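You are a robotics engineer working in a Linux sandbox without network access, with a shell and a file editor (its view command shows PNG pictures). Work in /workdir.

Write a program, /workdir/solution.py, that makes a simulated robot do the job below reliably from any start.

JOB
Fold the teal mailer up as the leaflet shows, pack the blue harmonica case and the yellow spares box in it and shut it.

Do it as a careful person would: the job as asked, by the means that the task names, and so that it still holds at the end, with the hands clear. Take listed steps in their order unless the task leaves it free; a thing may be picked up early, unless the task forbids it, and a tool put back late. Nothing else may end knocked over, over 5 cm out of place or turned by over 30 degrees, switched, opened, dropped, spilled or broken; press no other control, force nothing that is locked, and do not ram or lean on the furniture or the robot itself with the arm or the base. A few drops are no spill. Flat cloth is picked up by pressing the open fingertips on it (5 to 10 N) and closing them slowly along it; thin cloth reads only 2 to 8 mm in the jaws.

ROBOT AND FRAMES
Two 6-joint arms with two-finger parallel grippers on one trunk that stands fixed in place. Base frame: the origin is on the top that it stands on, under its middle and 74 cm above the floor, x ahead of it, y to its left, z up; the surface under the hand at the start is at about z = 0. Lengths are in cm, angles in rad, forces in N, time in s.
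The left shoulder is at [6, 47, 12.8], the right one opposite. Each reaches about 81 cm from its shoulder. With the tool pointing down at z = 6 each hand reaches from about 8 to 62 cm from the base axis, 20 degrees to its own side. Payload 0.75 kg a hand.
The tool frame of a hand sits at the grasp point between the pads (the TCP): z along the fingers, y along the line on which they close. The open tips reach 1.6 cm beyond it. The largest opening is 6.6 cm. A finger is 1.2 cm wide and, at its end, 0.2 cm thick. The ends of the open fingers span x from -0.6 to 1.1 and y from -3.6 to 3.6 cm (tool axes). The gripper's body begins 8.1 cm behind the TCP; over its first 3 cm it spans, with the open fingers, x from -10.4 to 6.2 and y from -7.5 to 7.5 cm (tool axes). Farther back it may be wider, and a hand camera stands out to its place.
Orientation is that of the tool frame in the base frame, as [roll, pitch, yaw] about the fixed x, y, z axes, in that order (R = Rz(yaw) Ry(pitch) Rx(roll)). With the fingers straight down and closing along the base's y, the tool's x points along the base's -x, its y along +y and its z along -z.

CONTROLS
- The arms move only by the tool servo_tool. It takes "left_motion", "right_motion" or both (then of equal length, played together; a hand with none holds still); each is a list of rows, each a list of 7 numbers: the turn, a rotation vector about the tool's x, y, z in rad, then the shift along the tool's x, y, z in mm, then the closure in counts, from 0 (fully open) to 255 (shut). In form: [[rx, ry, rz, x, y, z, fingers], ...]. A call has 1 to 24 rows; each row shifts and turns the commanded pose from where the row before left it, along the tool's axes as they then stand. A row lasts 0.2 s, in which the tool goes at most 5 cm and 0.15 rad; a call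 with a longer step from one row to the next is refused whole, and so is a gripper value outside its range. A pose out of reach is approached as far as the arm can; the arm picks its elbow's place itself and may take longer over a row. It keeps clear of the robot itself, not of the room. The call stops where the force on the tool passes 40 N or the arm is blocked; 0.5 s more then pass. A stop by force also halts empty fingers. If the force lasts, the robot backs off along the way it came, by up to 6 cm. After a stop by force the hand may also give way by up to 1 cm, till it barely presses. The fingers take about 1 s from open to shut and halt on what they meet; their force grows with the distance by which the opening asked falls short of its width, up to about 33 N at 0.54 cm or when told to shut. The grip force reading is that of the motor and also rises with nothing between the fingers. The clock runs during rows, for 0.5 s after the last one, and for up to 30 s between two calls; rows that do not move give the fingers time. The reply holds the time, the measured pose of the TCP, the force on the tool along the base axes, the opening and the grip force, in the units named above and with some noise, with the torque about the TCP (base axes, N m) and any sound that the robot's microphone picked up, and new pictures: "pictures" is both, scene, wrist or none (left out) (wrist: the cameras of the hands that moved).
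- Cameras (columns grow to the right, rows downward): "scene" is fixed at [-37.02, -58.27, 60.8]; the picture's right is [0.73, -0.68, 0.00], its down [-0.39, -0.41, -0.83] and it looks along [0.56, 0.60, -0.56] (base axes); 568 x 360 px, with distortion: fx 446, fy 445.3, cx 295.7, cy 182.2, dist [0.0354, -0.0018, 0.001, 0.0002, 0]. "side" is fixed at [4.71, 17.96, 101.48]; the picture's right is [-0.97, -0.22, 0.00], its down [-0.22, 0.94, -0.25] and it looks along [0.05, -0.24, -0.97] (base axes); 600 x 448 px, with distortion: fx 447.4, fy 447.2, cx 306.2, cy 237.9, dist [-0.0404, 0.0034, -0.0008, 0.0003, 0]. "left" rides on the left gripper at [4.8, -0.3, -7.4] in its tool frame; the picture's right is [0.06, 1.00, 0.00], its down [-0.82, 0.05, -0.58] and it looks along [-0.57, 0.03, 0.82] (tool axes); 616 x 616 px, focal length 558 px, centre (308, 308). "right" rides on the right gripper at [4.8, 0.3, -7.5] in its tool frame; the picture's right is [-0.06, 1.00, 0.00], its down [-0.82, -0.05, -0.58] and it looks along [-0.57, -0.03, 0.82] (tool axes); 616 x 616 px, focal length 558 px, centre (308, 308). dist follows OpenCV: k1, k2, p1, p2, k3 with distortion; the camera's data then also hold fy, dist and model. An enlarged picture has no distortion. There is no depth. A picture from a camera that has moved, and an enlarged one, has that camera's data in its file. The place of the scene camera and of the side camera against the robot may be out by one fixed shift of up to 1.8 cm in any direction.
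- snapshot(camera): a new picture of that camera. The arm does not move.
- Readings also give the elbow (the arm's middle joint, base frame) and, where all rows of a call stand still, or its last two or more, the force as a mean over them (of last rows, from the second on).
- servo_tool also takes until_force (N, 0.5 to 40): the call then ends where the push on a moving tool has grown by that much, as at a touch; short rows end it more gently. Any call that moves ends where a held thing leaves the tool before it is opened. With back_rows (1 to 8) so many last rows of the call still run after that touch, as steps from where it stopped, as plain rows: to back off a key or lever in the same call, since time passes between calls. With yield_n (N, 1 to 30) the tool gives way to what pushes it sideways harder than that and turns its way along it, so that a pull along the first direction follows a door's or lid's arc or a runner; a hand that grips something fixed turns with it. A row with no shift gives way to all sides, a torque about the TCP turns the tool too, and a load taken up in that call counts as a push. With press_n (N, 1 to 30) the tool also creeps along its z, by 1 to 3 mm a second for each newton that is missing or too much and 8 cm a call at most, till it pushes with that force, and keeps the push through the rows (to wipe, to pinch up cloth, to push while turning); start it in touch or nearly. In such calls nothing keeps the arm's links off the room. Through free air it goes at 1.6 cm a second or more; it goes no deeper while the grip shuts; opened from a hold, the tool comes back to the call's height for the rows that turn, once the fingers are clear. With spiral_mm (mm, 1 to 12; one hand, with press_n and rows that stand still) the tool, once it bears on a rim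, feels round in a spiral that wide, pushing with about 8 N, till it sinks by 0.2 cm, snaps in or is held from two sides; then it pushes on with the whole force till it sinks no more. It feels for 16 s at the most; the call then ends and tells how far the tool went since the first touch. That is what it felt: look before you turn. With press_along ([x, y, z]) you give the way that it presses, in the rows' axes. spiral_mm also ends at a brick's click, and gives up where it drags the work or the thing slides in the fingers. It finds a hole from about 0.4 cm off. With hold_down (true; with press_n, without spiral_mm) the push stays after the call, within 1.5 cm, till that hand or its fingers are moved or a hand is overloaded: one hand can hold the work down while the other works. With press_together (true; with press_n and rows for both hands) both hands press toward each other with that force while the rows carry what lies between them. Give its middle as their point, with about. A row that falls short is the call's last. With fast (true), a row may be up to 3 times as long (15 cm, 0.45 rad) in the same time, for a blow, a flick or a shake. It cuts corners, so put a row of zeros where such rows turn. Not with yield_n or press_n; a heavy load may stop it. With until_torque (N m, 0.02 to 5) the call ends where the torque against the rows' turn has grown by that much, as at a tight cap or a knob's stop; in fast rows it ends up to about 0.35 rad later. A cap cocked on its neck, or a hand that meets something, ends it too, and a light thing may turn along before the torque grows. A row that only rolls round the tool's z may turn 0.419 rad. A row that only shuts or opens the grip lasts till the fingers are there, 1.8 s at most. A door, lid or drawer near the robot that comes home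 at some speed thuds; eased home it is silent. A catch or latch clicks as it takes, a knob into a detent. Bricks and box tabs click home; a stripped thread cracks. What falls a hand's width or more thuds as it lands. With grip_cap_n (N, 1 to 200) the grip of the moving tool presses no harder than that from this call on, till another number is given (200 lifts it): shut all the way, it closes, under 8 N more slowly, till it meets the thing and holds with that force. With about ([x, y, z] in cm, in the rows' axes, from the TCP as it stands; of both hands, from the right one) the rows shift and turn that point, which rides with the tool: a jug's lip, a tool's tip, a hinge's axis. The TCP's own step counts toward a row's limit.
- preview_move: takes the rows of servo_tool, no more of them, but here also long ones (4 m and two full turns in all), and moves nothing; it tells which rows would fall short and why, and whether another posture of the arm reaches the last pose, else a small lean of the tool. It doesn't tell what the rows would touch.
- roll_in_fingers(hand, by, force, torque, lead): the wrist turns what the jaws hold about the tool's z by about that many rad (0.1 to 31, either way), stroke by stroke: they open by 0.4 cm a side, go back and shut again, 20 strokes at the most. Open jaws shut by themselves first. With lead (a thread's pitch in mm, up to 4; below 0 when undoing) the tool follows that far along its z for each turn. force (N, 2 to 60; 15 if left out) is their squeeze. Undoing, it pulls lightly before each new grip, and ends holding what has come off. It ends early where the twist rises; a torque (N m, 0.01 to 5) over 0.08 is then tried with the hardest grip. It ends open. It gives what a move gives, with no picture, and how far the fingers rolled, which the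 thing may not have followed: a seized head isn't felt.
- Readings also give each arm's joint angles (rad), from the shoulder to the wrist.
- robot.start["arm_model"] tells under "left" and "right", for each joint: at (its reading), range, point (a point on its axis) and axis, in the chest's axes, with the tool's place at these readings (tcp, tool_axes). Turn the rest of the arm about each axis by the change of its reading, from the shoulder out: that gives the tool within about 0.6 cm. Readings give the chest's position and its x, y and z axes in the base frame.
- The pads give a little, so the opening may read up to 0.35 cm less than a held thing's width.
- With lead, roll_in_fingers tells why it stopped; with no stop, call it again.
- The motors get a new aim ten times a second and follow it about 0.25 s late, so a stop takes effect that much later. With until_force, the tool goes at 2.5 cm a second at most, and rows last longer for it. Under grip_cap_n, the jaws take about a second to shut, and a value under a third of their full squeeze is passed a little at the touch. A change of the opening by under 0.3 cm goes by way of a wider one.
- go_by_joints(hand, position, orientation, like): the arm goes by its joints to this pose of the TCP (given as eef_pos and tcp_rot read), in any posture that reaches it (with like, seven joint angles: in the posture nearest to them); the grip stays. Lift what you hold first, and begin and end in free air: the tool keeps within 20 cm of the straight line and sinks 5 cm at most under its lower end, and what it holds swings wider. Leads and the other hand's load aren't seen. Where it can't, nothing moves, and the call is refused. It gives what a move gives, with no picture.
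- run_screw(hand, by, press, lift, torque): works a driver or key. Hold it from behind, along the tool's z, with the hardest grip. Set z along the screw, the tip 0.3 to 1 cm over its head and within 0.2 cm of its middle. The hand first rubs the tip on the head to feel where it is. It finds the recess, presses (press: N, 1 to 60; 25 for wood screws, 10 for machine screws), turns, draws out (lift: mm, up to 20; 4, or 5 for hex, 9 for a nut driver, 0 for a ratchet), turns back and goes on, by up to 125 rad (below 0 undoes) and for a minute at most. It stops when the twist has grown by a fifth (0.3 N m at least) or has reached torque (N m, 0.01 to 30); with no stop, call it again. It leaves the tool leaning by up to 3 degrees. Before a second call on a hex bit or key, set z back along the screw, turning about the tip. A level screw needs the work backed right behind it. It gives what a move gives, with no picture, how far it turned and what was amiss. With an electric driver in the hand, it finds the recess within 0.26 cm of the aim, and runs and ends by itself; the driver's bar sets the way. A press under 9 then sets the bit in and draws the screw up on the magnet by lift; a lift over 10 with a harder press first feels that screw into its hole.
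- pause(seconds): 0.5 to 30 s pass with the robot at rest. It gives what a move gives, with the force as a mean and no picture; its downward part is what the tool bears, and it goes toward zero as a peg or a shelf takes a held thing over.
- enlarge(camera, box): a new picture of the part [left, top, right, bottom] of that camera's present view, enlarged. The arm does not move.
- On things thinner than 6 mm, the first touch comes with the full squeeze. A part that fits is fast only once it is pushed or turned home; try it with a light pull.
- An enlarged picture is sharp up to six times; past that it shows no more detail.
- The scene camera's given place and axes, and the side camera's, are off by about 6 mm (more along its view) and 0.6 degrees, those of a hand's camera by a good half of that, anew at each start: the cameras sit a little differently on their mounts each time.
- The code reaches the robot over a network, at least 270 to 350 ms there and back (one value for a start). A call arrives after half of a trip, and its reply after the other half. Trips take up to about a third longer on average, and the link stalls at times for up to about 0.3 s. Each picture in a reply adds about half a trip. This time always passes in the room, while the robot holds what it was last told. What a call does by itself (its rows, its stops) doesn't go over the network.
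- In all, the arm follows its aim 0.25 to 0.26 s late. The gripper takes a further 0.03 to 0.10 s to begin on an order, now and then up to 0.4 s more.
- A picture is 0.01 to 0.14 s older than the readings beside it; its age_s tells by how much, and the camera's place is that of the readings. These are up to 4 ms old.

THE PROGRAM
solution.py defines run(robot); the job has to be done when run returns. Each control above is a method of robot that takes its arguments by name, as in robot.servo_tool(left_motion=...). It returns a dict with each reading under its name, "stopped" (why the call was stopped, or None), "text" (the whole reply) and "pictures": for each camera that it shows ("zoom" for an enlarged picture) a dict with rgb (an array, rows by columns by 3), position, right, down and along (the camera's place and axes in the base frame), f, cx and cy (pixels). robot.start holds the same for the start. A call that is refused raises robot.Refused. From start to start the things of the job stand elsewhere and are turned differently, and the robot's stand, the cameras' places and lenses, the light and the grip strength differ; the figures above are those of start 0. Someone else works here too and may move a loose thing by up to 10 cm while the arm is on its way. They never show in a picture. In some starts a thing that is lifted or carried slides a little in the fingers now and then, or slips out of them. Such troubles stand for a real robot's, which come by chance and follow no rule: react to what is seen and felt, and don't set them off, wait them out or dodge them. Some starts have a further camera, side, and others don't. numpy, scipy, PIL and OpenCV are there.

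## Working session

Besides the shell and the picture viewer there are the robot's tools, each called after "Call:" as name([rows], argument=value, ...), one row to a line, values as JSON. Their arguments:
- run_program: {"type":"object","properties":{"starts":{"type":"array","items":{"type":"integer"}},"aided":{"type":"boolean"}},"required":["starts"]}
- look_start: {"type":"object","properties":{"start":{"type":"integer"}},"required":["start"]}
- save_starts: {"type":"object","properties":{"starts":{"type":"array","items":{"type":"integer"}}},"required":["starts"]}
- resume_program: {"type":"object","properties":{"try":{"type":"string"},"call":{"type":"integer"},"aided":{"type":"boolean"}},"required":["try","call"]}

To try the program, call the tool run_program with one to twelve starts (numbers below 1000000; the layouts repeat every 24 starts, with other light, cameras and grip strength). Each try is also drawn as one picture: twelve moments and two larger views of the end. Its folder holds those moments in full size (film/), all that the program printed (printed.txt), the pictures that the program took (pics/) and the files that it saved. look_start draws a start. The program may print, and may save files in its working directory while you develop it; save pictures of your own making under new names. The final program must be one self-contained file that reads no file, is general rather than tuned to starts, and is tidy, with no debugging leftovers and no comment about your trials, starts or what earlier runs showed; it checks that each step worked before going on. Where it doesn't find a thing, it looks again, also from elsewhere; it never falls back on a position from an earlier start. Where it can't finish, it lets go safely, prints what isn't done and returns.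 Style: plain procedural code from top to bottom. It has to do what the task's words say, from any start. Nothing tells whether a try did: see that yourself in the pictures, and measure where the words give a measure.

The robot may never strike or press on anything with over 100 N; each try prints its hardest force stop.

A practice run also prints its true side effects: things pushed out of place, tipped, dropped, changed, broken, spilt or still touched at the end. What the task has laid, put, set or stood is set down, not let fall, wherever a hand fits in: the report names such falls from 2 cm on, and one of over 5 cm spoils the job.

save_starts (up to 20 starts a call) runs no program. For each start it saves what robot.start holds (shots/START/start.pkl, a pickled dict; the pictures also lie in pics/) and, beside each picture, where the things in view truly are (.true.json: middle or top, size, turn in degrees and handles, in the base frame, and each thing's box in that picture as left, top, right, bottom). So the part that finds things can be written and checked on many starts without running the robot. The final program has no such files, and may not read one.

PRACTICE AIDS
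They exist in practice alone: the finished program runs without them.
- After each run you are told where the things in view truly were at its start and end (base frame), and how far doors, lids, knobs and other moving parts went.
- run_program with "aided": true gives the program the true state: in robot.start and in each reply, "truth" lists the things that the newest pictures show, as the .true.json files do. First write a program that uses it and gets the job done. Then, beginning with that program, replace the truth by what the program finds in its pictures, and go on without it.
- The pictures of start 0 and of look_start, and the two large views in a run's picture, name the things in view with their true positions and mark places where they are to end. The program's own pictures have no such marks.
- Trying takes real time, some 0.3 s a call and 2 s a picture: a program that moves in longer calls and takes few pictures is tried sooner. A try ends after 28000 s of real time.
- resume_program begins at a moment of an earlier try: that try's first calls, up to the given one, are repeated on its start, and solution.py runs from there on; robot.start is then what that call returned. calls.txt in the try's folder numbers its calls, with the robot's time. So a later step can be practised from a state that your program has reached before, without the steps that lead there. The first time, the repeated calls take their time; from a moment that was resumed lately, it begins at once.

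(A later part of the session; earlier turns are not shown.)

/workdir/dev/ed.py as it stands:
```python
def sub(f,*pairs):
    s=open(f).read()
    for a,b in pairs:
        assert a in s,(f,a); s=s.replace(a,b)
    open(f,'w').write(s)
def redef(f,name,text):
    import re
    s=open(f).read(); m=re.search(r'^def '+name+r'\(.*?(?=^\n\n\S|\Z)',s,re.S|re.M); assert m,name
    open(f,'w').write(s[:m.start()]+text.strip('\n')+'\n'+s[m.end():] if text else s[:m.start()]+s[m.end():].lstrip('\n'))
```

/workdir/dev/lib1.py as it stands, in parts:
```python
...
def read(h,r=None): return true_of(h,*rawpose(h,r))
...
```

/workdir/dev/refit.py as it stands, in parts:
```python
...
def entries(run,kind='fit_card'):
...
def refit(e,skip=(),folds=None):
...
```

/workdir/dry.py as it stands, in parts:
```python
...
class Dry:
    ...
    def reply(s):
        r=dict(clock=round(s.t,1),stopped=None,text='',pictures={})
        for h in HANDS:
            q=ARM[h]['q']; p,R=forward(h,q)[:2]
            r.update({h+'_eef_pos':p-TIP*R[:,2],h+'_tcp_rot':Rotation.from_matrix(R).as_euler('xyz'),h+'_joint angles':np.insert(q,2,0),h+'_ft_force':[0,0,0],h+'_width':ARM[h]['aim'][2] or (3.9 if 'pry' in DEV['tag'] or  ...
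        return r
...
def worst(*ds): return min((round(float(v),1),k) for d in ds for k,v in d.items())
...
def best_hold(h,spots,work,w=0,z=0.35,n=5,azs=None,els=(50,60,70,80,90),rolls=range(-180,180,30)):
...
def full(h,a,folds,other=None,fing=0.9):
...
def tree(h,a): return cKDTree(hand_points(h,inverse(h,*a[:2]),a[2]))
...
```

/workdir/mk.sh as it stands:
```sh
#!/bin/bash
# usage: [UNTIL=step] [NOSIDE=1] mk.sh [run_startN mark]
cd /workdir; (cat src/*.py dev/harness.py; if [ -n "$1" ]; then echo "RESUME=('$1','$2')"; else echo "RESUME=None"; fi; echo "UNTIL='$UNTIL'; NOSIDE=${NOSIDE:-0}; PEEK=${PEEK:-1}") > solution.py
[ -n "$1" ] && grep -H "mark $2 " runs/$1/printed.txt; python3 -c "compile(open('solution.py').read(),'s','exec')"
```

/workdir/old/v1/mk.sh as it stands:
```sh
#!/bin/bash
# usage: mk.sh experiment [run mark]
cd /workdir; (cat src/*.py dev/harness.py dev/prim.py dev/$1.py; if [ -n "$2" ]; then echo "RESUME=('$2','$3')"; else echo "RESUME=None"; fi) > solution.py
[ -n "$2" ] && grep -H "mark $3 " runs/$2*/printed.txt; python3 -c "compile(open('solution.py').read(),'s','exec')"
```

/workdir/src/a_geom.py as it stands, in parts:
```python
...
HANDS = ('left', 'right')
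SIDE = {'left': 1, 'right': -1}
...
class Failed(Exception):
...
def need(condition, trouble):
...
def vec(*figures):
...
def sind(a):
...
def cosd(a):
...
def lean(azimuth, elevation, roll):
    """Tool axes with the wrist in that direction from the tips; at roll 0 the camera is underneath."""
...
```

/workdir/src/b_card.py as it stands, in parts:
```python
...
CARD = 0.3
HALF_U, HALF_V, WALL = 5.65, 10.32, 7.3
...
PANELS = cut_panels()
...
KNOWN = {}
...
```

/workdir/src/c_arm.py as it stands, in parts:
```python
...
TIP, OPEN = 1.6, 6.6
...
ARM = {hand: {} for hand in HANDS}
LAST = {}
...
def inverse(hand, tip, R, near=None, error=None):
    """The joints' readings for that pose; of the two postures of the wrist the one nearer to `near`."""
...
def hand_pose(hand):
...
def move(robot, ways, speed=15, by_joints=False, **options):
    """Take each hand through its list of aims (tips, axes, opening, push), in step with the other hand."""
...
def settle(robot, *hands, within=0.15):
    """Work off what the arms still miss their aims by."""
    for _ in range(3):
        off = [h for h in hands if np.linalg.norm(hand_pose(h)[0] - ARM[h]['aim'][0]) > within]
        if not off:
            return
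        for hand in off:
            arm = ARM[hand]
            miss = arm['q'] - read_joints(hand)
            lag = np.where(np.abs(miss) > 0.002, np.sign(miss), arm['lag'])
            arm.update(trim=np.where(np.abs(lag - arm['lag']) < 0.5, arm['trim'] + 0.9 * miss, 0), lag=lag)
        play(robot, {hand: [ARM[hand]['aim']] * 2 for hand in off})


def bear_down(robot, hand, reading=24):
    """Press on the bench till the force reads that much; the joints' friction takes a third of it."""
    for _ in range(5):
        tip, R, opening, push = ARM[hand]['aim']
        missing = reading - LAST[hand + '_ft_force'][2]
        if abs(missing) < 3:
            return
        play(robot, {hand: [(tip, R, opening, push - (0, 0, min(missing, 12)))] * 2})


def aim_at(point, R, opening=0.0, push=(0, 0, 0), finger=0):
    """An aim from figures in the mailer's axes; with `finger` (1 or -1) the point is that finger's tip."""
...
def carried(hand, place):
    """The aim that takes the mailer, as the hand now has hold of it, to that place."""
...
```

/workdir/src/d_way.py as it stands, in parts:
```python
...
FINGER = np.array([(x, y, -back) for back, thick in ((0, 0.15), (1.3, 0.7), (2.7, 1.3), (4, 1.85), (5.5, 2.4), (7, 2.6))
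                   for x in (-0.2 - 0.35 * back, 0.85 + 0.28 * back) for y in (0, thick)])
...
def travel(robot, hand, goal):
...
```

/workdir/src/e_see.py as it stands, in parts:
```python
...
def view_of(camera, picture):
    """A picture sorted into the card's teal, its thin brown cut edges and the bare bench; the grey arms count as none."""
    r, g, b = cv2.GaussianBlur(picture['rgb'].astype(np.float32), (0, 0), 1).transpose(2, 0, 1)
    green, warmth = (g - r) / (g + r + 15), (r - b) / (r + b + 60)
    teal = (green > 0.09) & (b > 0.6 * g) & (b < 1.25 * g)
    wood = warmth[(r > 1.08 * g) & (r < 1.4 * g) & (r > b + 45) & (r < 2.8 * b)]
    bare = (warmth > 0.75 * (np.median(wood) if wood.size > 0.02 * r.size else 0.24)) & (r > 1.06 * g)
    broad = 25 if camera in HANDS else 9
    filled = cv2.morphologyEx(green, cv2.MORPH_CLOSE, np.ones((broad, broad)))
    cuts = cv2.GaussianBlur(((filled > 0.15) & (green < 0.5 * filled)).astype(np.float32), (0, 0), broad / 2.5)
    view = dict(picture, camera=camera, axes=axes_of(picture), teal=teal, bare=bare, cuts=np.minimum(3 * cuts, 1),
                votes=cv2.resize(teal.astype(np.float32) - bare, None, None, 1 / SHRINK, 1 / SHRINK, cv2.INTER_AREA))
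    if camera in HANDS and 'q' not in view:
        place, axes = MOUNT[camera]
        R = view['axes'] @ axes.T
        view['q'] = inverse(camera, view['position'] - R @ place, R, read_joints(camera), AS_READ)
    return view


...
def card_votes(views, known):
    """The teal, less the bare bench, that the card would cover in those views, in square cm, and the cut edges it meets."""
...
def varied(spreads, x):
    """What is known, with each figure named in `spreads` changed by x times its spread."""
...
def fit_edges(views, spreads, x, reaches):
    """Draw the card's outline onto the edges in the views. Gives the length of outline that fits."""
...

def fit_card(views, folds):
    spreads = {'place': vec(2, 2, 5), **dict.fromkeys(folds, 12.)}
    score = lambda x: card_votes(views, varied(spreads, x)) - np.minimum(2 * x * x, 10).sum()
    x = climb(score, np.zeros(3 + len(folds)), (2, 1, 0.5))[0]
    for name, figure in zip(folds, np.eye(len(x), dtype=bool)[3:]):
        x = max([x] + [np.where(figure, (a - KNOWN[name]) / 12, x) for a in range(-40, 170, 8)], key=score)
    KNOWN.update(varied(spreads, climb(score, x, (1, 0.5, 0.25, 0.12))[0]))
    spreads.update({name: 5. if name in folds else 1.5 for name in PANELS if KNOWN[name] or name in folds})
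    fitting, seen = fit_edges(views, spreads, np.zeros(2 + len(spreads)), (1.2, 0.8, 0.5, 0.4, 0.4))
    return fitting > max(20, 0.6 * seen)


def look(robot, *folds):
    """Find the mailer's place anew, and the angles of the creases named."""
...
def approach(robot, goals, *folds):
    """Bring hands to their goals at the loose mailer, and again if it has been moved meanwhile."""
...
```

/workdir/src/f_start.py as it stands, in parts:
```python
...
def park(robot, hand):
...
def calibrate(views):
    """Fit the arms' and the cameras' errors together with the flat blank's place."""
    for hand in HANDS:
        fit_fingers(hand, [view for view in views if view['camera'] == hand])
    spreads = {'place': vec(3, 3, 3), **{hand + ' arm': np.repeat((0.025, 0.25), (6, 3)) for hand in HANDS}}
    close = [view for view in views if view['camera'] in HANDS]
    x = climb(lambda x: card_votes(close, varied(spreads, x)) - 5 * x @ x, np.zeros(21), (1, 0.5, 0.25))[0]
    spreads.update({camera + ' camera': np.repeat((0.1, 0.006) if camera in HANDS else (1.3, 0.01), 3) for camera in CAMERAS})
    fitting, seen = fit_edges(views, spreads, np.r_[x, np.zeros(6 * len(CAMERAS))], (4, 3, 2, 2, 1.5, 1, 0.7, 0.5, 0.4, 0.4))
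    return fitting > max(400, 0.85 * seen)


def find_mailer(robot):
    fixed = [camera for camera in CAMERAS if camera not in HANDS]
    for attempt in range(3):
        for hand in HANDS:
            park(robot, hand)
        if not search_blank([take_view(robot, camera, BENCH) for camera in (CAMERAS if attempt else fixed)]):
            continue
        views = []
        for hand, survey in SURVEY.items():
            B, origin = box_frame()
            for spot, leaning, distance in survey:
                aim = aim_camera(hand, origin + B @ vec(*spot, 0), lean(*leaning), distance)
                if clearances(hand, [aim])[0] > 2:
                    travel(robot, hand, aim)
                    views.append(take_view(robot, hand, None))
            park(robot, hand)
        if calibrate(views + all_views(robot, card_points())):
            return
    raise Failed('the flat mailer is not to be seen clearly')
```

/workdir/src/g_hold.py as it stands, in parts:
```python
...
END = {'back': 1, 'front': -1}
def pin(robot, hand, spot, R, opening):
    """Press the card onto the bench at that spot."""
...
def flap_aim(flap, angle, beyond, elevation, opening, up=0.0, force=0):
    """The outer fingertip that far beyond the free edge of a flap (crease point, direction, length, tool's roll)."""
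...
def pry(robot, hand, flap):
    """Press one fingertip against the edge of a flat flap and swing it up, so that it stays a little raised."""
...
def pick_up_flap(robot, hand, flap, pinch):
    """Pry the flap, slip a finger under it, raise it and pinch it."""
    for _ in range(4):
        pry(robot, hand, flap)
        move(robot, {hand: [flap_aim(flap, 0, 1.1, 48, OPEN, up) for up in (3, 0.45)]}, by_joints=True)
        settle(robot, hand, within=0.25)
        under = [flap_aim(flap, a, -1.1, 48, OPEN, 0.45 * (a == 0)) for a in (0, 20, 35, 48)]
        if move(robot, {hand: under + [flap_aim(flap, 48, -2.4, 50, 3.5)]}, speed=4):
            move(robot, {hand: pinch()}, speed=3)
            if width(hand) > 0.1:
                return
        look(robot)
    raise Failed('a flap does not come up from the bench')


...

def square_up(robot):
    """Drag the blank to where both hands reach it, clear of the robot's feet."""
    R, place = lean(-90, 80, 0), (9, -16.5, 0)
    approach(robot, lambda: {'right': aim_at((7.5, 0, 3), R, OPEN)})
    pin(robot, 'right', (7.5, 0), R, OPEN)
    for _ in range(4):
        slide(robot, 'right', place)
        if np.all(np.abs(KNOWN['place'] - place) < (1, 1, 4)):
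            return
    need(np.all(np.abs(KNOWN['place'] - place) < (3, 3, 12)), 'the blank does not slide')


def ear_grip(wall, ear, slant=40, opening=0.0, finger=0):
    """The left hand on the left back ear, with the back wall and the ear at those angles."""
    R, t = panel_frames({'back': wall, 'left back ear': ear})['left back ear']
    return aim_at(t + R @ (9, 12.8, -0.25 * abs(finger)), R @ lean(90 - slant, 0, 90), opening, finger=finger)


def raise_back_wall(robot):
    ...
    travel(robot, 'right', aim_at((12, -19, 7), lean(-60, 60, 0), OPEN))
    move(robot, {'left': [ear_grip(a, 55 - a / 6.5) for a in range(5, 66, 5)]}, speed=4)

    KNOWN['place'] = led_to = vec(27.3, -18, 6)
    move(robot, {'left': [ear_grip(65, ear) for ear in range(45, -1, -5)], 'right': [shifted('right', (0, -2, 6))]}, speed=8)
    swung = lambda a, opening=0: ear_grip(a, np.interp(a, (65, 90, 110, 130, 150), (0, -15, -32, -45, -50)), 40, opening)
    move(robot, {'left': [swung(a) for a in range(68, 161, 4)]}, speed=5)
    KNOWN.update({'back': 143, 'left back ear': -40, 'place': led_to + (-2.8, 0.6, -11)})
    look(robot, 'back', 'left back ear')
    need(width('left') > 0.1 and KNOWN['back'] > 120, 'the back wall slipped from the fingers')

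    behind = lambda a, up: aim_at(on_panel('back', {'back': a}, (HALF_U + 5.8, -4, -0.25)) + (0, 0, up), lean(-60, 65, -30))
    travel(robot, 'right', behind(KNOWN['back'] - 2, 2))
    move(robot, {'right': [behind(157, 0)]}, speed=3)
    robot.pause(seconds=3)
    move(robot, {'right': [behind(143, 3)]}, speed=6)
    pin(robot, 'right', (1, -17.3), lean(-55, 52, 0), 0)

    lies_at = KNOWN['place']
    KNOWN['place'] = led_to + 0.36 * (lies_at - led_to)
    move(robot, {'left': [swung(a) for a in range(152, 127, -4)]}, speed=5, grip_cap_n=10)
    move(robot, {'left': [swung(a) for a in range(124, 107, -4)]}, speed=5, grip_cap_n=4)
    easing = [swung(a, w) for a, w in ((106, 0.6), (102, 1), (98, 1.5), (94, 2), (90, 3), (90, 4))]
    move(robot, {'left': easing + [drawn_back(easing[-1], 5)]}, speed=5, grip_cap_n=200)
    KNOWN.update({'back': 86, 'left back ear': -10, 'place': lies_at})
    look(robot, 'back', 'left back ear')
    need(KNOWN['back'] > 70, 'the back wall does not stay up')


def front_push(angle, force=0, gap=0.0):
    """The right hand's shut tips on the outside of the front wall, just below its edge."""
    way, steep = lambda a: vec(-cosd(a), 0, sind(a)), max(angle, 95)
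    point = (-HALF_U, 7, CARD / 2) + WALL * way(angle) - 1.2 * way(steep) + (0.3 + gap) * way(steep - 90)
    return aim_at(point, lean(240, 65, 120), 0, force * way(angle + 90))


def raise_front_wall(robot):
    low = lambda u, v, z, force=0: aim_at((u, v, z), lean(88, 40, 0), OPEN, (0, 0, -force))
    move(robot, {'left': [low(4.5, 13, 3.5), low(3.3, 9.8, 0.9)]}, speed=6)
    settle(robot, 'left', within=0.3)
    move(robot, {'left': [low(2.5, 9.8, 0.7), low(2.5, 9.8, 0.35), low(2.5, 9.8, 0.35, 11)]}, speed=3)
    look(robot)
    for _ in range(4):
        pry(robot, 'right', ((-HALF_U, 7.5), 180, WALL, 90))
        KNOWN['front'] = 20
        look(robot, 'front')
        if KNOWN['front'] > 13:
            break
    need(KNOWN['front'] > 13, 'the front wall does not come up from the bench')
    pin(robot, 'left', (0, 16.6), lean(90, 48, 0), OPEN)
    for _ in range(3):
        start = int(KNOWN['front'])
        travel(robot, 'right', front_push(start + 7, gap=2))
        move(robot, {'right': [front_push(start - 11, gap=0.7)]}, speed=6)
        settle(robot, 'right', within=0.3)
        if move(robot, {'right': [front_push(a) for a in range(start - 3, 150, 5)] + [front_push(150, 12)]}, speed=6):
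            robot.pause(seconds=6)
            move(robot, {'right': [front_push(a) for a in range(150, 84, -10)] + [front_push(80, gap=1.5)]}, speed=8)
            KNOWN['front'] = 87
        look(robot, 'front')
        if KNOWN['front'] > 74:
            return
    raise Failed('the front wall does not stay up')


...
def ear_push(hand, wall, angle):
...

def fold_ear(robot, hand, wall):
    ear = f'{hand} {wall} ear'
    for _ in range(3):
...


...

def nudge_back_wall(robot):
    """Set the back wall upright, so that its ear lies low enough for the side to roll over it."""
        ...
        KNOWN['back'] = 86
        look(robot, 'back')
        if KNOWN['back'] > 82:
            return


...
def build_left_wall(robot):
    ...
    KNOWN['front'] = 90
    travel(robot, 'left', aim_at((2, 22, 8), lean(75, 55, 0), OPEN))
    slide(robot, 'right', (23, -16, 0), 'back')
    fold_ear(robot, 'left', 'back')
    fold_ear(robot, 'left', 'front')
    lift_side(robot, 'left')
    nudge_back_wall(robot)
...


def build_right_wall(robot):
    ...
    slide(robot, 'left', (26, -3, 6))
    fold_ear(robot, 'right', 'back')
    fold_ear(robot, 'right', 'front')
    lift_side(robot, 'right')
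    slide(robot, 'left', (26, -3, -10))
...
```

View /workdir/v/a.png

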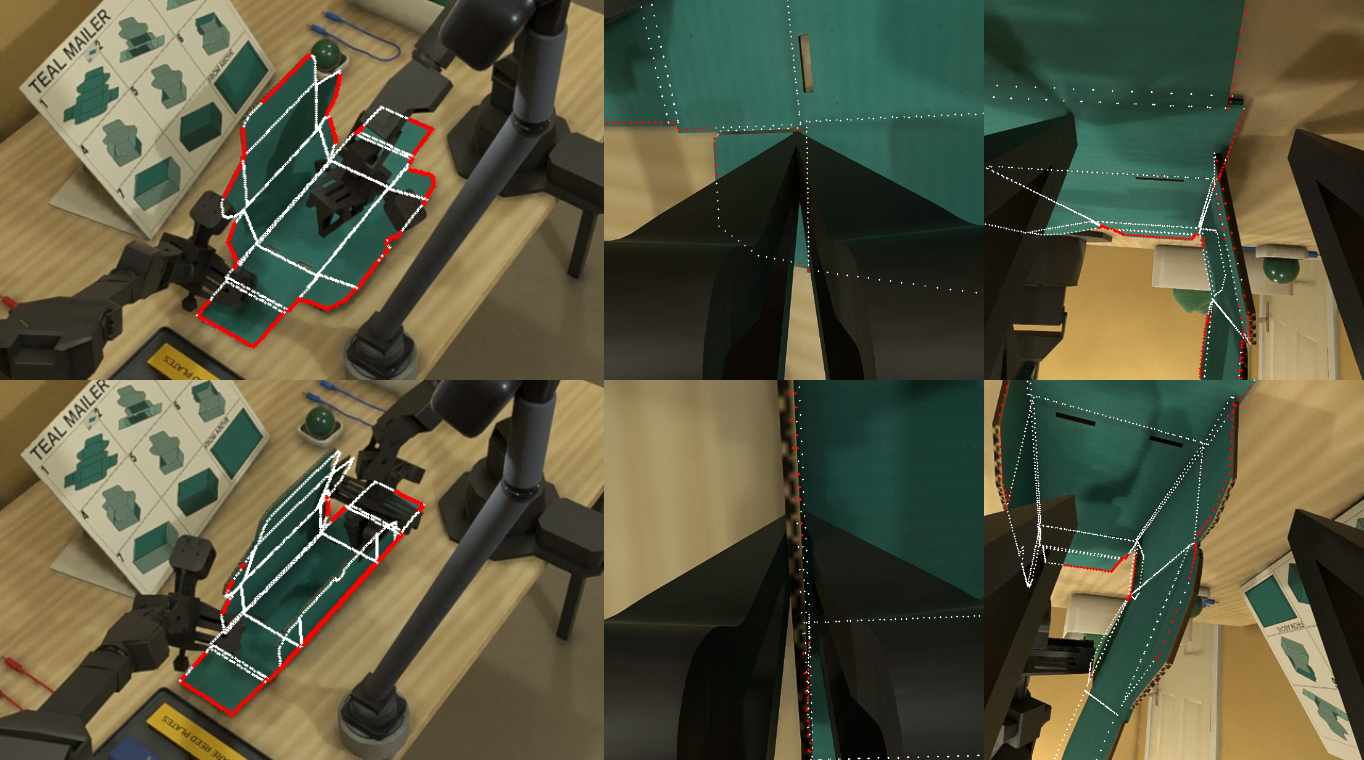

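```bash
cd /workdir && cat > /tmp/s.py <<'E'
exec(open('dev/ed.py').read())
sub('src/e_see.py',("""    wood = warmth[(r > 1.08 * g) & (r < 1.4 * g) & (r > b + 45) & (r < 2.8 * b)]
    bare = (warmth > 0.75 * (np.median(wood) if wood.size > 0.02 * r.size else 0.24)) & (r > 1.06 * g)
""","""    wood = (r > 1.08 * g) & (r < 1.4 * g) & (r > b + 45) & (r < 2.8 * b)
    warm, bright = (np.median(warmth[wood]), np.median(r[wood])) if wood.mean() > 0.02 else (0.24, 220)
    bare = (warmth > 0.75 * warm) & (r > 1.06 * g) | (r > max(0.95 * bright, 150)) & ~teal
"""))
redef('src/e_see.py','climb','''
def climb(score, x, steps, ways=None):
    """Change x along one way at a time (by default one figure), by ever smaller steps, while the score rises."""
    best, ways = score(x), np.eye(len(x)) if ways is None else ways
    for step in steps:
        rising = True
        while rising:
            rising = False
            for change in np.vstack([ways, -ways]) * step:
                value = score(x + change)
                if value > best:
                    x, best, rising = x + change, value, True
    return x, best
''')
redef('src/e_see.py','fit_card','''
def fit_card(views, folds, widely=False):
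    spreads = {'place': vec(2, 2, 5), **dict.fromkeys(folds, 12.)}
    score = lambda x: card_votes(views, varied(spreads, x)) - np.minimum(2 * x * x, 8 + np.abs(x)).sum()
    ways = np.eye(3 + len(folds))
    starts = np.array(list(np.ndindex(7, 7, 5))) - (3, 3, 2) if widely else np.zeros((1, 3))
    starts = sorted(starts * (2, 2, 3) @ ways[:3], key=score)[-6:]
    x = max((climb(score, x, (1, 0.5), ways[:3])[0] for x in starts), key=score)
    for name, way in zip(folds, ways[3:]):
        x = max([x] + [x + way * (a - KNOWN[name]) / 12 for a in range(-40, 170, 8)], key=score)
    buckling = [0, 0, 0] + [{'back': -1, 'lid': 1.4}.get(name, 0) for name in folds]
    KNOWN.update(varied(spreads, climb(score, x, (1, 0.5, 0.25, 0.12), np.vstack([ways, buckling]))[0]))
    spreads.update({name: 4. if name in folds else 1.5 for name in PANELS if KNOWN[name] or name in folds})
    fitting, seen = fit_edges(views, spreads, np.zeros(2 + len(spreads)), (1.2, 0.8, 0.5, 0.4, 0.4))
    return fitting > max(20, 0.6 * seen)
''')
exec(open('dev/refit.py').read())
_f=fit_card
def fit_card(v,f):
    b=dict(KNOWN)
    if _f(v,f): return True
    KNOWN.update(b); print('  wide',end=''); return _f(v,f,True)
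for run in ('045_start9','045_start2'):
    for k,e in entries(run)[3:]:
        f=tuple(e['args'][1]); f+=tuple(n for n in ('back','lid','left back ear','right back ear') if n not in f)
        print(run[3:],k,refit(e,folds=f)[0]); print('      no side',refit(e,('side',),f)[0])
E
python3 - < /tmp/s.py
```

```text
_start9 51 0.7s err [-0.39  0.04 -0.35] B=143/143 L=6/nan LBE=-40/-42 RBE=-13/-14
      no side 0.5s err [-0.42 -0.06 -0.65] B=143/143 L=3/nan LBE=-41/-42 RBE=-16/-14
_start9 61 0.6s err [-0.51  0.06 -0.23] B=86/88 L=3/nan LBE=-9/-17 RBE=-16/-16
      no side 0.5s err [-0.5   0.01 -0.26] B=85/88 L=5/nan LBE=-10/-17 RBE=-12/-16
_start9 65 0.5s err [-0.39  0.06 -0.22] B=87/88 L=1/nan LBE=-11/-11 RBE=-17/-16
      no side 0.4s err [-0.38  0.01 -0.21] B=87/88 L=1/nan LBE=-11/-11 RBE=-4/-16
_start9 74 0.7s err [-0.49  0.11 -0.08] F=21/21 B=87/88 L=1/1 LBE=-8/-10 RBE=-16/-16
      no side 0.5s err [-0.48  0.13 -0.06] F=22/21 B=88/88 L=1/1 LBE=-11/-10 RBE=-3/-16
_start9 87 0.8s err [-0.46  0.06 -0.01] F=9/9 B=85/86 L=2/0 LBE=-9/-10 RBE=-17/nan
      no side 0.6s err [-0.45  0.04 -0.02] F=9/9 B=84/86 L=2/0 LBE=-9/-10 RBE=-4/nan
_start2 50 0.6s err [-0.04 -0.26  0.35] B=146/147 L=0/-0 LBE=-41/-44 RBE=-20/-24
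      no side 0.6s err [ 0.75 -0.35  2.85] B=145/147 L=1/-0 LBE=-40/-44 RBE=-10/-24
_start2 60 0.6s err [-0.04 -0.14 -0.04] B=89/90 L=1/nan LBE=-12/-12 RBE=16/-23
      no side 0.5s err [-0.01 -0.16  0.04] B=89/90 L=1/nan LBE=-12/-12 RBE=16/-23
_start2 68 0.9s err [-0.02 -0.1   0.31] B=73/67 L=26/nan LBE=10/28 LW=0/18 RBE=-22/-23
      no side 0.5s err [ 0.   -0.12  0.3 ] B=73/67 L=25/nan LBE=4/28 LW=0/18 RBE=-14/-23
_start2 80 0.8s err [ 0.09 -0.02  0.27] F=27/26 B=74/66 L=25/35 LBE=-6/29 LW=0/18 RBE=-5/-23
      no side 0.6s err [ 0.12 -0.02  0.37] F=27/26 B=74/66 L=1/35 LBE=-14/29 LW=0/18 RBE=-1/-23
_start2 93 0.8s err [-0.09 -0.11  0.09] F=13/13 B=79/77 L=14/17 LBE=2/4 RBE=3/nan
      no side 0.7s err [-0.04 -0.08  0.27] F=13/13 B=76/77 L=17/17 LBE=4/4 RBE=-3/nan
_start2 102 1.2s err [-0.04 -0.2  -0.19] F=52/51 B=82/77 L=13/20 LBE=-9/14 RBE=-14/nan
      no side 0.6s err [ -4.43  -2.22 -12.63] F=131/51 B=82/77 L=0/20 LBE=-19/14 RBE=7/nan
_start2 108 0.8s err [-0.08 -0.17  0.07] F=142/142 B=87/80 L=8/18 LBE=7/27 LFE=0/-12 RBE=-12/-22 RFE=0/-12
      no side 0.7s err [-0.08 -0.15  0.06] F=142/142 B=91/80 L=2/18 LBE=19/27 LFE=0/-12 RBE=-9/-22 RFE=0/-12
_start2 118 0.8s err [-0.   -0.17  0.18] B=95/93 L=11/17 LBE=1/4 RBE=-8/nan
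      no side 0.6s err [ 0.06 -0.16  0.13] B=95/93 L=12/17 LBE=-1/4 RBE=-9/nan
_start2 124 0.7s err [ 0.01 -0.17 -0.57] B=80/80 L=13/nan LBE=83/82 RBE=-18/-22
      no side 0.5s err [ 0.09 -0.19 -0.66] B=81/80 L=12/nan LBE=86/82 RBE=-15/-22
_start2 129 0.9s err [-0.04 -0.17 -0.37] F=91/88 B=81/80 L=13/nan LBE=84/82 LFE=84/91 RBE=-23/-22
      no side 0.8s err [-0.06 -0.19  0.09] F=88/88 B=80/80 L=14/nan LBE=76/82 LFE=83/91 RBE=-9/-22
_start2 144 0.9s err [ 0.12 -0.14 -0.04] B=82/82 L=12/nan LBE=83/nan LFE=82/91 LO=38/35 LT=20/12 RBE=-23/-22
      no side 0.8s err [ 0.14 -0.37  0.3 ] B=82/82 L=13/nan LBE=85/nan LFE=82/91 LO=38/35 LT=18/12 RBE=-11/-22
_start2 149 0.7s err [ 0.1  -0.19 -0.04] B=86/86 L=13/16 LBE=81/82 RBE=-23/nan
  wide      no side BAD 1.8s err [ 0.16 -0.31  0.22] B=87/86 L=11/16 LBE=79/82 RBE=-21/nan
```

```bash
cd /workdir && cat > /tmp/s.py <<'E'
exec(open('dev/ed.py').read())
sub('src/e_see.py',("def fit_card(views, folds, widely=False):","def fit_card(views, folds):"),
("""    starts = np.array(list(np.ndindex(7, 7, 5))) - (3, 3, 2) if widely else np.zeros((1, 3))
    starts = sorted(starts * (2, 2, 3) @ ways[:3], key=score)[-6:]
""","""    starts = sorted((np.array(list(np.ndindex(7, 7, 5))) - (3, 3, 2)) * (2, 2, 3) @ ways[:3], key=score)[-5:]
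"""))
E
python3 - < /tmp/s.py; ./mk.sh; cat > /tmp/s.py <<'E'
from dry import *
import itertools
KNOWN.update(place=vec(24,-18,-3),back=88); KNOWN['left back ear']=-12
L=aim_at((0,16.6,.5),lean(90,48,0),OPEN); T=tree('left',L)
way=lambda a: vec(-cosd(a),0,sind(a))
def face(R):
    P=(FINGER[12:16]@R.T,(FINGER[12:16]*[1,-1,1])@R.T); P=np.vstack(P)-R@[0.3,0,0]
    return np.degrees(np.arctan2(P[:,2],-(P[:,0]-0.3))).max()
def fp(a,R,v):
    st=max(a,face(R)); return aim_at((-HALF_U,v,CARD/2)+WALL*way(a)-1.2*way(st)+0.3*way(st-90),R)
for v in (0,7):
  for a in (18,150):
    out=[]
    for c in itertools.product(range(180,271,15),(40,46,52,60,70),range(-180,180,30)):
        R=lean(*c)
        if a<30 and face(R)>74: continue
        A=fp(a,R,v); out.append((worst(full('right',A,{'front':a},T,None)),c,round(face(R)),np.degrees(inverse('right',*A[:2])).round().astype(int).tolist()[3:]))
    print(v,a,*sorted(out)[::-1][:12],sep='\n  ')
E
python3 - < /tmp/s.py
```

```text
0
  18
  ((3.8, 'table'), (180, 52, -90), 73, [-42, 61, -135])
  ((3.6, 'mast'), (180, 52, 0), 74, [-42, 61, 135])
  ((3.3, 'mast'), (180, 46, 0), 68, [-46, 65, 140])
  ((2.6, 'table'), (210, 46, 60), 73, [-66, 49, 75])
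  ((2.6, 'table'), (195, 46, 60), 73, [-55, 57, 77])
  ((2.6, 'table'), (195, 46, -90), 74, [-55, 57, -132])
  ((2.6, 'table'), (180, 52, -180), 71, [-42, 61, -45])
  ((2.6, 'table'), (180, 46, -90), 67, [-46, 65, -129])
  ((2.4, 'table'), (210, 46, -120), 73, [-67, 48, -103])
  ((2.4, 'table'), (195, 46, -120), 73, [-55, 57, -102])
  ((2.4, 'table'), (180, 46, -120), 74, [-46, 65, -99])
  ((2.3, 'table'), (195, 40, 30), 72, [-59, 62, 114])
0
  150
  ((4.0, 'card'), (195, 60, 150), 85, [-43, 41, -54])
  ((4.0, 'card'), (195, 60, 120), 89, [-43, 41, -24])
  ((4.0, 'card'), (195, 60, 90), 87, [-43, 41, 6])
  ((4.0, 'card'), (195, 60, -120), 86, [-44, 41, -144])
  ((4.0, 'card'), (195, 60, -150), 89, [-44, 41, -114])
  ((4.0, 'card'), (195, 60, -180), 85, [-44, 41, -84])
  ((4.0, 'card'), (195, 52, 150), 77, [-58, 43, -37])
  ((4.0, 'card'), (195, 52, 120), 82, [-58, 43, -7])
  ((4.0, 'card'), (195, 52, 90), 79, [-58, 43, 23])
  ((4.0, 'card'), (195, 52, 60), 79, [-57, 43, 52])
  ((4.0, 'card'), (195, 52, 30), 83, [-57, 43, 82])
  ((4.0, 'card'), (195, 52, -120), 78, [-58, 42, -127])
7
  18
  ((2.4, 'mast'), (210, 46, -120), 73, [-66, 48, -112])
  ((1.7, 'mast'), (210, 46, -30), 74, [-65, 48, 157])
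  ((1.1, 'table'), (210, 40, -120), 67, [-73, 52, -103])
  ((1.0, 'mast'), (195, 46, -30), 74, [-55, 58, 160])
  ((0.8, 'mast'), (210, 40, -30), 68, [-72, 52, 166])
  ((0.7, 'mast'), (195, 46, -120), 73, [-55, 58, -109])
  ((0.7, 'mast'), (195, 40, -120), 67, [-60, 62, -103])
  ((0.5, 'mast'), (210, 46, 150), 70, [-65, 48, -22])
  ((0.3, 'mast'), (195, 46, -90), 74, [-55, 58, -140])
  ((0.2, 'mast'), (210, 46, 60), 73, [-65, 48, 67])
  ((0.2, 'mast'), (195, 40, -60), 72, [-60, 62, -164])
  ((0.2, 'mast'), (195, 40, -90), 68, [-60, 62, -133])
7
  150
  ((4.0, 'card'), (210, 60, -180), 92, [-41, 35, -100])
  ((4.0, 'card'), (210, 52, 150), 76, [-60, 34, -49])
  ((4.0, 'card'), (210, 52, 90), 86, [-60, 34, 10])
  ((4.0, 'card'), (210, 52, -120), 79, [-60, 34, -140])
  ((4.0, 'card'), (210, 52, -150), 85, [-60, 34, -109])
  ((4.0, 'card'), (210, 52, -180), 85, [-60, 34, -79])
  ((4.0, 'card'), (210, 46, 120), 79, [-74, 36, -4])
  ((4.0, 'card'), (210, 46, 90), 80, [-74, 36, 25])
  ((4.0, 'card'), (210, 46, 0), 82, [-73, 36, 114])
  ((4.0, 'card'), (210, 46, -120), 73, [-75, 36, -124])
  ((4.0, 'card'), (210, 40, 0), 76, [-85, 40, 128])
  ((4.0, 'card'), (195, 52, 90), 79, [-53, 46, 18])
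```

```bash
cd /workdir && cat > /tmp/s.py <<'E'
exec(open('dev/ed.py').read())
F='src/g_hold.py'
redef(F,'slide','''
def slide(robot, hands, place, *folds):
    move(robot, {hand: [carried(hand, place)] for hand in hands}, speed=6)
    KNOWN['place'] = vec(*place)
    look(robot, *folds)
''')
import re
for f in (F,'src/i_lid.py'):
    s=open(f).read(); open(f,'w').write(re.sub(r"slide\(robot, ('\w+')",r"slide(robot, [\1]",s))
sub(F,("""    for _ in range(4):
        slide(robot, ['right'], place)
""","""    for _ in range(5):
        bear_down(robot, 'right') if not np.any(ARM['right']['aim'][3]) else None
        slide(robot, ['right'], place)
"""),
("""    look(robot, 'back', 'left back ear')
    need(KNOWN['back'] > 70""","""    look(robot, 'back', 'lid', 'left back ear', 'right back ear')
    need(KNOWN['back'] > 70"""),
("KNOWN.update({'back': 86, 'left back ear': -10, 'place': lies_at})","KNOWN.update({'back': 86, 'left back ear': -10, 'right back ear': -15, 'place': lies_at})"))
redef(F,'square_up','''
def square_up(robot):
    """Drag the blank to where both hands reach it, clear of the robot's feet."""
    R, place = lean(-90, 80, 0), (9, -16.5, 0)
    approach(robot, lambda: {'right': aim_at((7.5, 0, 3), R, OPEN)})
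    for _ in range(5):
        pin(robot, 'right', (7.5, 0), R, OPEN)
        slide(robot, ['right'], place + 0.15 * (place - KNOWN['place']))
        if np.all(np.abs(KNOWN['place'] - place) < (1, 1, 4)):
            return
    need(np.all(np.abs(KNOWN['place'] - place) < (3, 3, 12)), 'the blank does not slide')
''')
redef(F,'front_push','''
def front_push(angle, force=0, gap=0.0):
    """The right hand's shut tips on the outside of the front wall, just below its edge."""
    way, steep = lambda a: vec(-cosd(a), 0, sind(a)), max(angle, 70)
    point = (-HALF_U, 8, CARD / 2) + WALL * way(angle) - 1.3 * way(steep) + (0.3 + gap) * way(steep - 90)
    point[2] = max(point[2], 0.7)
    return aim_at(point, lean(205, np.interp(angle, (40, 100), (45, 54)), -120), 0, force * way(angle + 90))
''')
redef(F,'raise_front_wall','''
def raise_front_wall(robot):
    pin(robot, 'left', (0, 12.5), lean(90, 50, 0), OPEN)
    slide(robot, HANDS, (25.5, -20, 0))
    for _ in range(6):
        if KNOWN['front'] < 15:
            pry(robot, 'right', ((-HALF_U, 8.6), 180, WALL, 90))
            KNOWN['front'] = 20
        else:
            start = int(KNOWN['front'])
            pin(robot, 'left', (0.5, 16), lean(90, 48, 0), OPEN)
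            travel(robot, 'right', front_push(start + 7, gap=2.5))
            move(robot, {'right': [front_push(start - 8, gap=1)]}, speed=6)
            settle(robot, 'right', within=0.3)
            move(robot, {'right': [front_push(a) for a in range(start - 8, 150, 5)] + [front_push(150, 12)]}, speed=6)
            robot.pause(seconds=6)
            move(robot, {'right': [front_push(a) for a in range(150, 84, -10)] + [front_push(80, gap=1.5)]}, speed=8)
            KNOWN['front'] = 87
        look(robot, 'front', 'back', 'lid')
        if KNOWN['front'] > 74:
            return
    raise Failed('the front wall does not stay up')
''')
redef(F,'fold_ear','''
def fold_ears(robot, hand):
    """Sweep each ear of that side far in; it springs back to about square."""
    ears = {wall: f'{hand} {wall} ear' for wall in END}
    for _ in range(4):
        travel(robot, hand, watching(hand))
        look(robot, 'back', 'lid', 'front', *ears.values())
        outside = [wall for wall, ear in ears.items() if KNOWN[ear] < 68]
        if not outside:
            return
        for wall in outside:
            start = int(KNOWN[ears[wall]]) - 30
            travel(robot, hand, ear_push(hand, wall, start - (20 if ears[wall] == 'right front ear' else 0)))
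            move(robot, {hand: [ear_push(hand, wall, a) for a in (*range(start, 150, 10), 150)]}, speed=6)
            robot.pause(seconds=3)
            move(robot, {hand: [ear_push(hand, wall, a) for a in range(140, 59, -20)]}, speed=8)
            KNOWN[ears[wall]] = 82
    raise Failed(f'the {hand} ears do not stay in')
''')
sub(F,("def fold_ears(",'''def watching(hand):
    return aim_at((0, 23 * SIDE[hand], 9), lean(90 * SIDE[hand], 60, 0), OPEN)


def fold_ears('''),
("""    travel(robot, 'left', aim_at((2, 22, 8), lean(75, 55, 0), OPEN))
    slide(robot, ['right'], (23, -16, 0), 'back')
    fold_ear(robot, 'left', 'back')
    fold_ear(robot, 'left', 'front')
""","""    travel(robot, 'left', watching('left'))
    slide(robot, ['right'], (23, -17, 0))
    fold_ears(robot, 'left')
"""),("""    fold_ear(robot, 'right', 'back')
    fold_ear(robot, 'right', 'front')
""","""    fold_ears(robot, 'right')
"""),("""        look(robot, 'back')
""","""        look(robot, 'back', 'lid')
"""),("""    for hand in HANDS:
        fit_fingers""" if 0 else "def nudge_back_wall","def nudge_back_wall"))
sub('src/f_start.py',("""    for attempt in range(3):
        for hand in HANDS:
            park(robot, hand)
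""","""    for attempt in range(3):
        KNOWN.update({key: 0 * value for key, value in KNOWN.items()})
        for hand in HANDS:
            park(robot, hand)
"""))
sub('src/c_arm.py',("""        off = [h for h in hands if np.linalg.norm(hand_pose(h)[0] - ARM[h]['aim'][0]) > within]""",
"""        off = [h for h in hands if np.linalg.norm(hand_pose(h)[0] - ARM[h]['aim'][0]) > within and LAST[h + '_ft_force'][2] < 16]"""))
sub('dry.py',("h+'_ft_force':[0,0,0]","h+'_ft_force':[0,0,24*np.any(ARM[h]['aim'][3])]"))
E
python3 - < /tmp/s.py; ./mk.sh; python3 dry.py 9 build_right_wall | cut -c1-170 | grep -v '^$'
```

```text
views 15
=== mark find_mailer at call 20
=== mark square_up at call 25
t=81 pin/travel:466  r -elbow -2.60 @4/4
t=83 raise_back_wall/pin:796  r -elbow -2.61 @2/3
t=99 raise_back_wall/pick_up_flap:836  l q5 0.23 @9/9
t=103 raise_back_wall/pick_up_flap:839  l q5 0.24 @1/12
t=108 raise_back_wall/travel:464  r -elbow -2.61 @1/3
t=110 raise_back_wall/travel:466  r -elbow -2.58 @1/7
t=114 raise_back_wall:876  l mast 1.73 cam@13/13
t=119 raise_back_wall:879  r base 2.98 rail@12/21; l leaflet 1.44 rail@21/21
=== mark raise_back_wall at call 52
t=154 pry/travel:466  arms 2.70 block@20/20
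t=157 raise_front_wall/pry:823  arms 2.17 rail@4/4
t=159 raise_front_wall/pry:824  arms 2.28 rail@1/5
t=161 raise_front_wall/pry:828  arms 0.43 block@5/8
t=162 raise_front_wall/pry:829  arms 0.76 block@1/2
t=164 pin/travel:464  arms 0.29 block@3/3
t=166 pin/travel:466  arms 2.54 block@1/7
=== mark raise_front_wall at call 72
t=203 build_left_wall:1042  r -elbow -2.56 @4/5
t=205 build_left_wall:1044  r -elbow -2.56 @6/6
t=211 build_left_wall/slide:801  r -elbow -2.56 @1/4
t=216 fold_ears/travel:466  l card 0.77 block-left wing@15/15
t=221 build_left_wall/fold_ears:967  l card 0.38 block-left wing@16/24; l -jump -0.44 @19/24
t=224 build_left_wall/fold_ears:969  l card 0.49 block-left wing@7/9; l -jump -0.45 @6/9
t=229 fold_ears/travel:466  l mast 1.78 cam@19/19
t=233 build_left_wall/fold_ears:967  l mast 1.78 cam@1/19; l card 0.73 block-left wing@17/19
t=236 build_left_wall/fold_ears:969  l card 0.78 block-left wing@1/7
=== mark build_left_wall at call 114
t=319 fold_ears/travel:466  r card 0.71 block-right wing@9/9
t=324 build_right_wall/fold_ears:967  r card 0.71 block-right wing@1/24
t=330 fold_ears/travel:466  r -elbow -2.64 @8/10
t=335 build_right_wall/fold_ears:967  r -elbow -2.57 @1/23
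t=354 lift_side/pick_up_flap:836  r -elbow -2.57 @8/8
t=358 lift_side/pick_up_flap:839  r -elbow -2.56 @1/14
t=371 build_right_wall/slide:801  l card 0.04 cam-lid@2/3
t=376 roll_side/travel:466  r base 1.65 body@26/28; r -elbow -2.66 @28/28
t=384 build_right_wall/roll_side:1025  r -elbow -2.63 @1/26
=== mark build_right_wall at call 151
```

```bash
cd /workdir && sed -i 's/((-HALF_U, 8.6), 180, WALL, 90)/((-HALF_U, 8.6), 180, WALL, -90)/' src/g_hold.py && ./mk.sh; python3 dry.py 9 raise_front_wall -v | cut -c1-170 | grep -v '^$' | tail -21
```

```text
t=146 raise_front_wall/pin:796 lq[ 62 30 99 53 26 -77] 
t=148 raise_front_wall/slide:801 lq[ 64 32 94 45 23 -63] rq[ -2 8 135 33 66 -148] 
t=149 pry/travel:464 rq[ -2 5 135 32 69 -146] 
t=155 pry/travel:466 rq[ 81 9 114 -12 56 178] arms 2.47 block@41/47; r limit -0.05 q6@47/47
t=160 pry/travel:466  
t=161 raise_front_wall/pry:821 rq[ 81 11 116 -13 52 179] r limit -0.07 q6@1/1
t=163 raise_front_wall/pry:823 rq[ 80 13 116 -13 50 178] r limit -0.08 q6@2/4; arms 2.81 rail@4/4
t=165 raise_front_wall/pry:824 rq[ 81 13 116 -13 50 179] r limit -0.07 q6@4/5; arms 2.92 rail@1/5
t=167 raise_front_wall/pry:828 rq[ 77 8 111 -11 60 173] r limit -0.07 q6@1/8; arms 0.42 block@6/8
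t=169 raise_front_wall/pry:829 rq[ 77 7 110 -11 61 172] r limit 0.05 q6@1/2; arms 0.61 block@1/2
t=170 pin/travel:464 lq[ 64 31 94 42 24 -59] arms 0.61 block@1/3
t=174 pin/travel:466 lq[ 61 27 103 59 22 -79] arms 2.96 block@1/12
t=175 raise_front_wall/pin:796 lq[ 61 28 103 62 21 -82] 
t=181 raise_front_wall/travel:466 rq[ 107 12 132 -65 51 -108] 
t=186 raise_front_wall/travel:466  
t=190 raise_front_wall/travel:466  
t=191 raise_front_wall:923 rq[ 106 13 133 -67 49 -107] 
t=196 raise_front_wall:925 rq[ 76 6 129 -56 33 -144] 
t=198 raise_front_wall:925  
t=201 raise_front_wall:927 rq[ 93 2 131 -55 46 -133] 
=== mark raise_front_wall at call 74
```

```bash
cd /workdir && sed -i 's/((-HALF_U, 8.6), 180, WALL, -90)/((-HALF_U, 8.6), 180, WALL, 90)/' src/g_hold.py && ./mk.sh; cat > /tmp/s.py <<'E'
from dry import *
KNOWN.update(place=vec(25.5,-20,0),back=88); KNOWN['left back ear']=-10
for v in (8.6,7.8):
  fl=((-HALF_U,v),180,WALL,90); work=[flap_aim(fl,a,0,80,OPEN) for a in (0,25,50)]
  for spots in ([(0,12),(1,12)],[(0,13.5),(1,13.5)],[(1,15.5),(2,16)]):
    print(v); best_hold('left',spots,work,OPEN,0.5,4,azs=(60,75,90,105),els=(42,50,60,70),rolls=(-30,-15,0,15,30,180,-165,165,-150,150))
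for r in (-120,60,30,150):
  for a in (10,40,100,150):
    way=lambda a: vec(-cosd(a),0,sind(a)); st=max(a,70)
    p=(-HALF_U,8,CARD/2)+WALL*way(a)-1.3*way(st)+1.3*way(st-90); p[2]=max(p[2],.7); A=aim_at(p,lean(205,np.interp(a,(40,100),(45,54)),r))
    print(r,a,worst(full('right',A,{'front':a},tree('left',aim_at((.5,16,.5),lean(90,48,0),OPEN)),None)),np.degrees(inverse('right',*A[:2]))[5].round(),end=' | ')
  print()
E
python3 - < /tmp/s.py
```

```text
8.6
((1.3, 'goods'), (0, 12), 90, 50, 180)
((1.0, 'fing'), (0, 12), 75, 50, 180)
((0.9, 'fing'), (1, 12), 75, 50, 180)
((0.8, 'fing'), (1, 12), 90, 60, 180)
8.6
((1.7, 'arms'), (0, 13.5), 90, 42, 0)
((1.3, 'fing'), (1, 13.5), 90, 42, 0)
((1.2, 'fing'), (0, 13.5), 75, 42, 0)
((1.1, 'fing'), (0, 13.5), 60, 50, 180)
8.6
((2.0, 'arms'), (2, 16), 90, 50, 0)
((1.9, 'table'), (2, 16), 90, 42, 0)
((1.9, 'card'), (1, 15.5), 90, 42, 0)
((1.8, 'arms'), (1, 15.5), 90, 70, -165)
7.8
((1.3, 'q5'), (1, 12), 105, 50, 180)
((1.3, 'goods'), (0, 12), 90, 50, 180)
((1.0, 'fing'), (0, 12), 75, 50, 180)
((1.0, 'arms'), (0, 12), 90, 42, 0)
7.8
((1.8, 'arms'), (0, 13.5), 90, 42, 0)
((1.3, 'fing'), (1, 13.5), 90, 42, 0)
((1.3, 'arms'), (1, 13.5), 105, 60, 180)
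((1.3, 'arms'), (0, 13.5), 90, 60, -165)
7.8
((2.1, 'arms'), (1, 15.5), 90, 50, 0)
((2.0, 'card'), (2, 16), 90, 50, 0)
((1.9, 'table'), (2, 16), 90, 42, 0)
((1.9, 'card'), (1, 15.5), 90, 42, 0)
-120 10 (1.7, 'table') -107.0 | -120 40 (4.0, 'card') -113.0 | -120 100 (4.0, 'card') -144.0 | -120 150 (3.8, 'arms') -146.0 | 
60 10 (1.3, 'mast') 72.0 | 60 40 (2.6, 'mast') 65.0 | 60 100 (4.0, 'card') 35.0 | 60 150 (2.1, 'arms') 33.0 | 
30 10 (1.8, 'mast') 102.0 | 30 40 (2.4, 'mast') 95.0 | 30 100 (4.0, 'card') 65.0 | 30 150 (0.3, 'arms') 63.0 | 
150 10 (0.5, 'table') -17.0 | 150 40 (3.0, 'table') -24.0 | 150 100 (4.0, 'card') -54.0 | 150 150 (2.5, 'arms') -56.0 | 
```

```bash
cd /workdir && sed -i "s/pin(robot, 'left', (0, 12.5), lean(90, 50, 0), OPEN)/pin(robot, 'left', (0, 13.5), lean(90, 43, 0), OPEN)/; s/pin(robot, 'left', (0.5, 16), lean(90, 48, 0), OPEN)/pin(robot, 'left', (1, 16), lean(90, 45, 0), OPEN)/; s/(45, 54)), -120)/(45, 54)), 60)/" src/g_hold.py && ./mk.sh; python3 dry.py 9 raise_front_wall | cut -c1-170 | grep -v '^$' | tail -8
```

```text
t=158 raise_front_wall/pry:823  arms 2.71 rail@4/4
t=160 raise_front_wall/pry:824  arms 2.78 rail@1/5
t=162 raise_front_wall/pry:828  arms 2.36 block@6/8
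t=163 raise_front_wall/pry:829  arms 2.38 block@1/2
t=165 pin/travel:464  arms 2.38 block@1/3
t=172 raise_front_wall/travel:466  r mast 2.48 block@12/12
t=173 raise_front_wall:923  r mast 2.81 block@1/1
=== mark raise_front_wall at call 71
```

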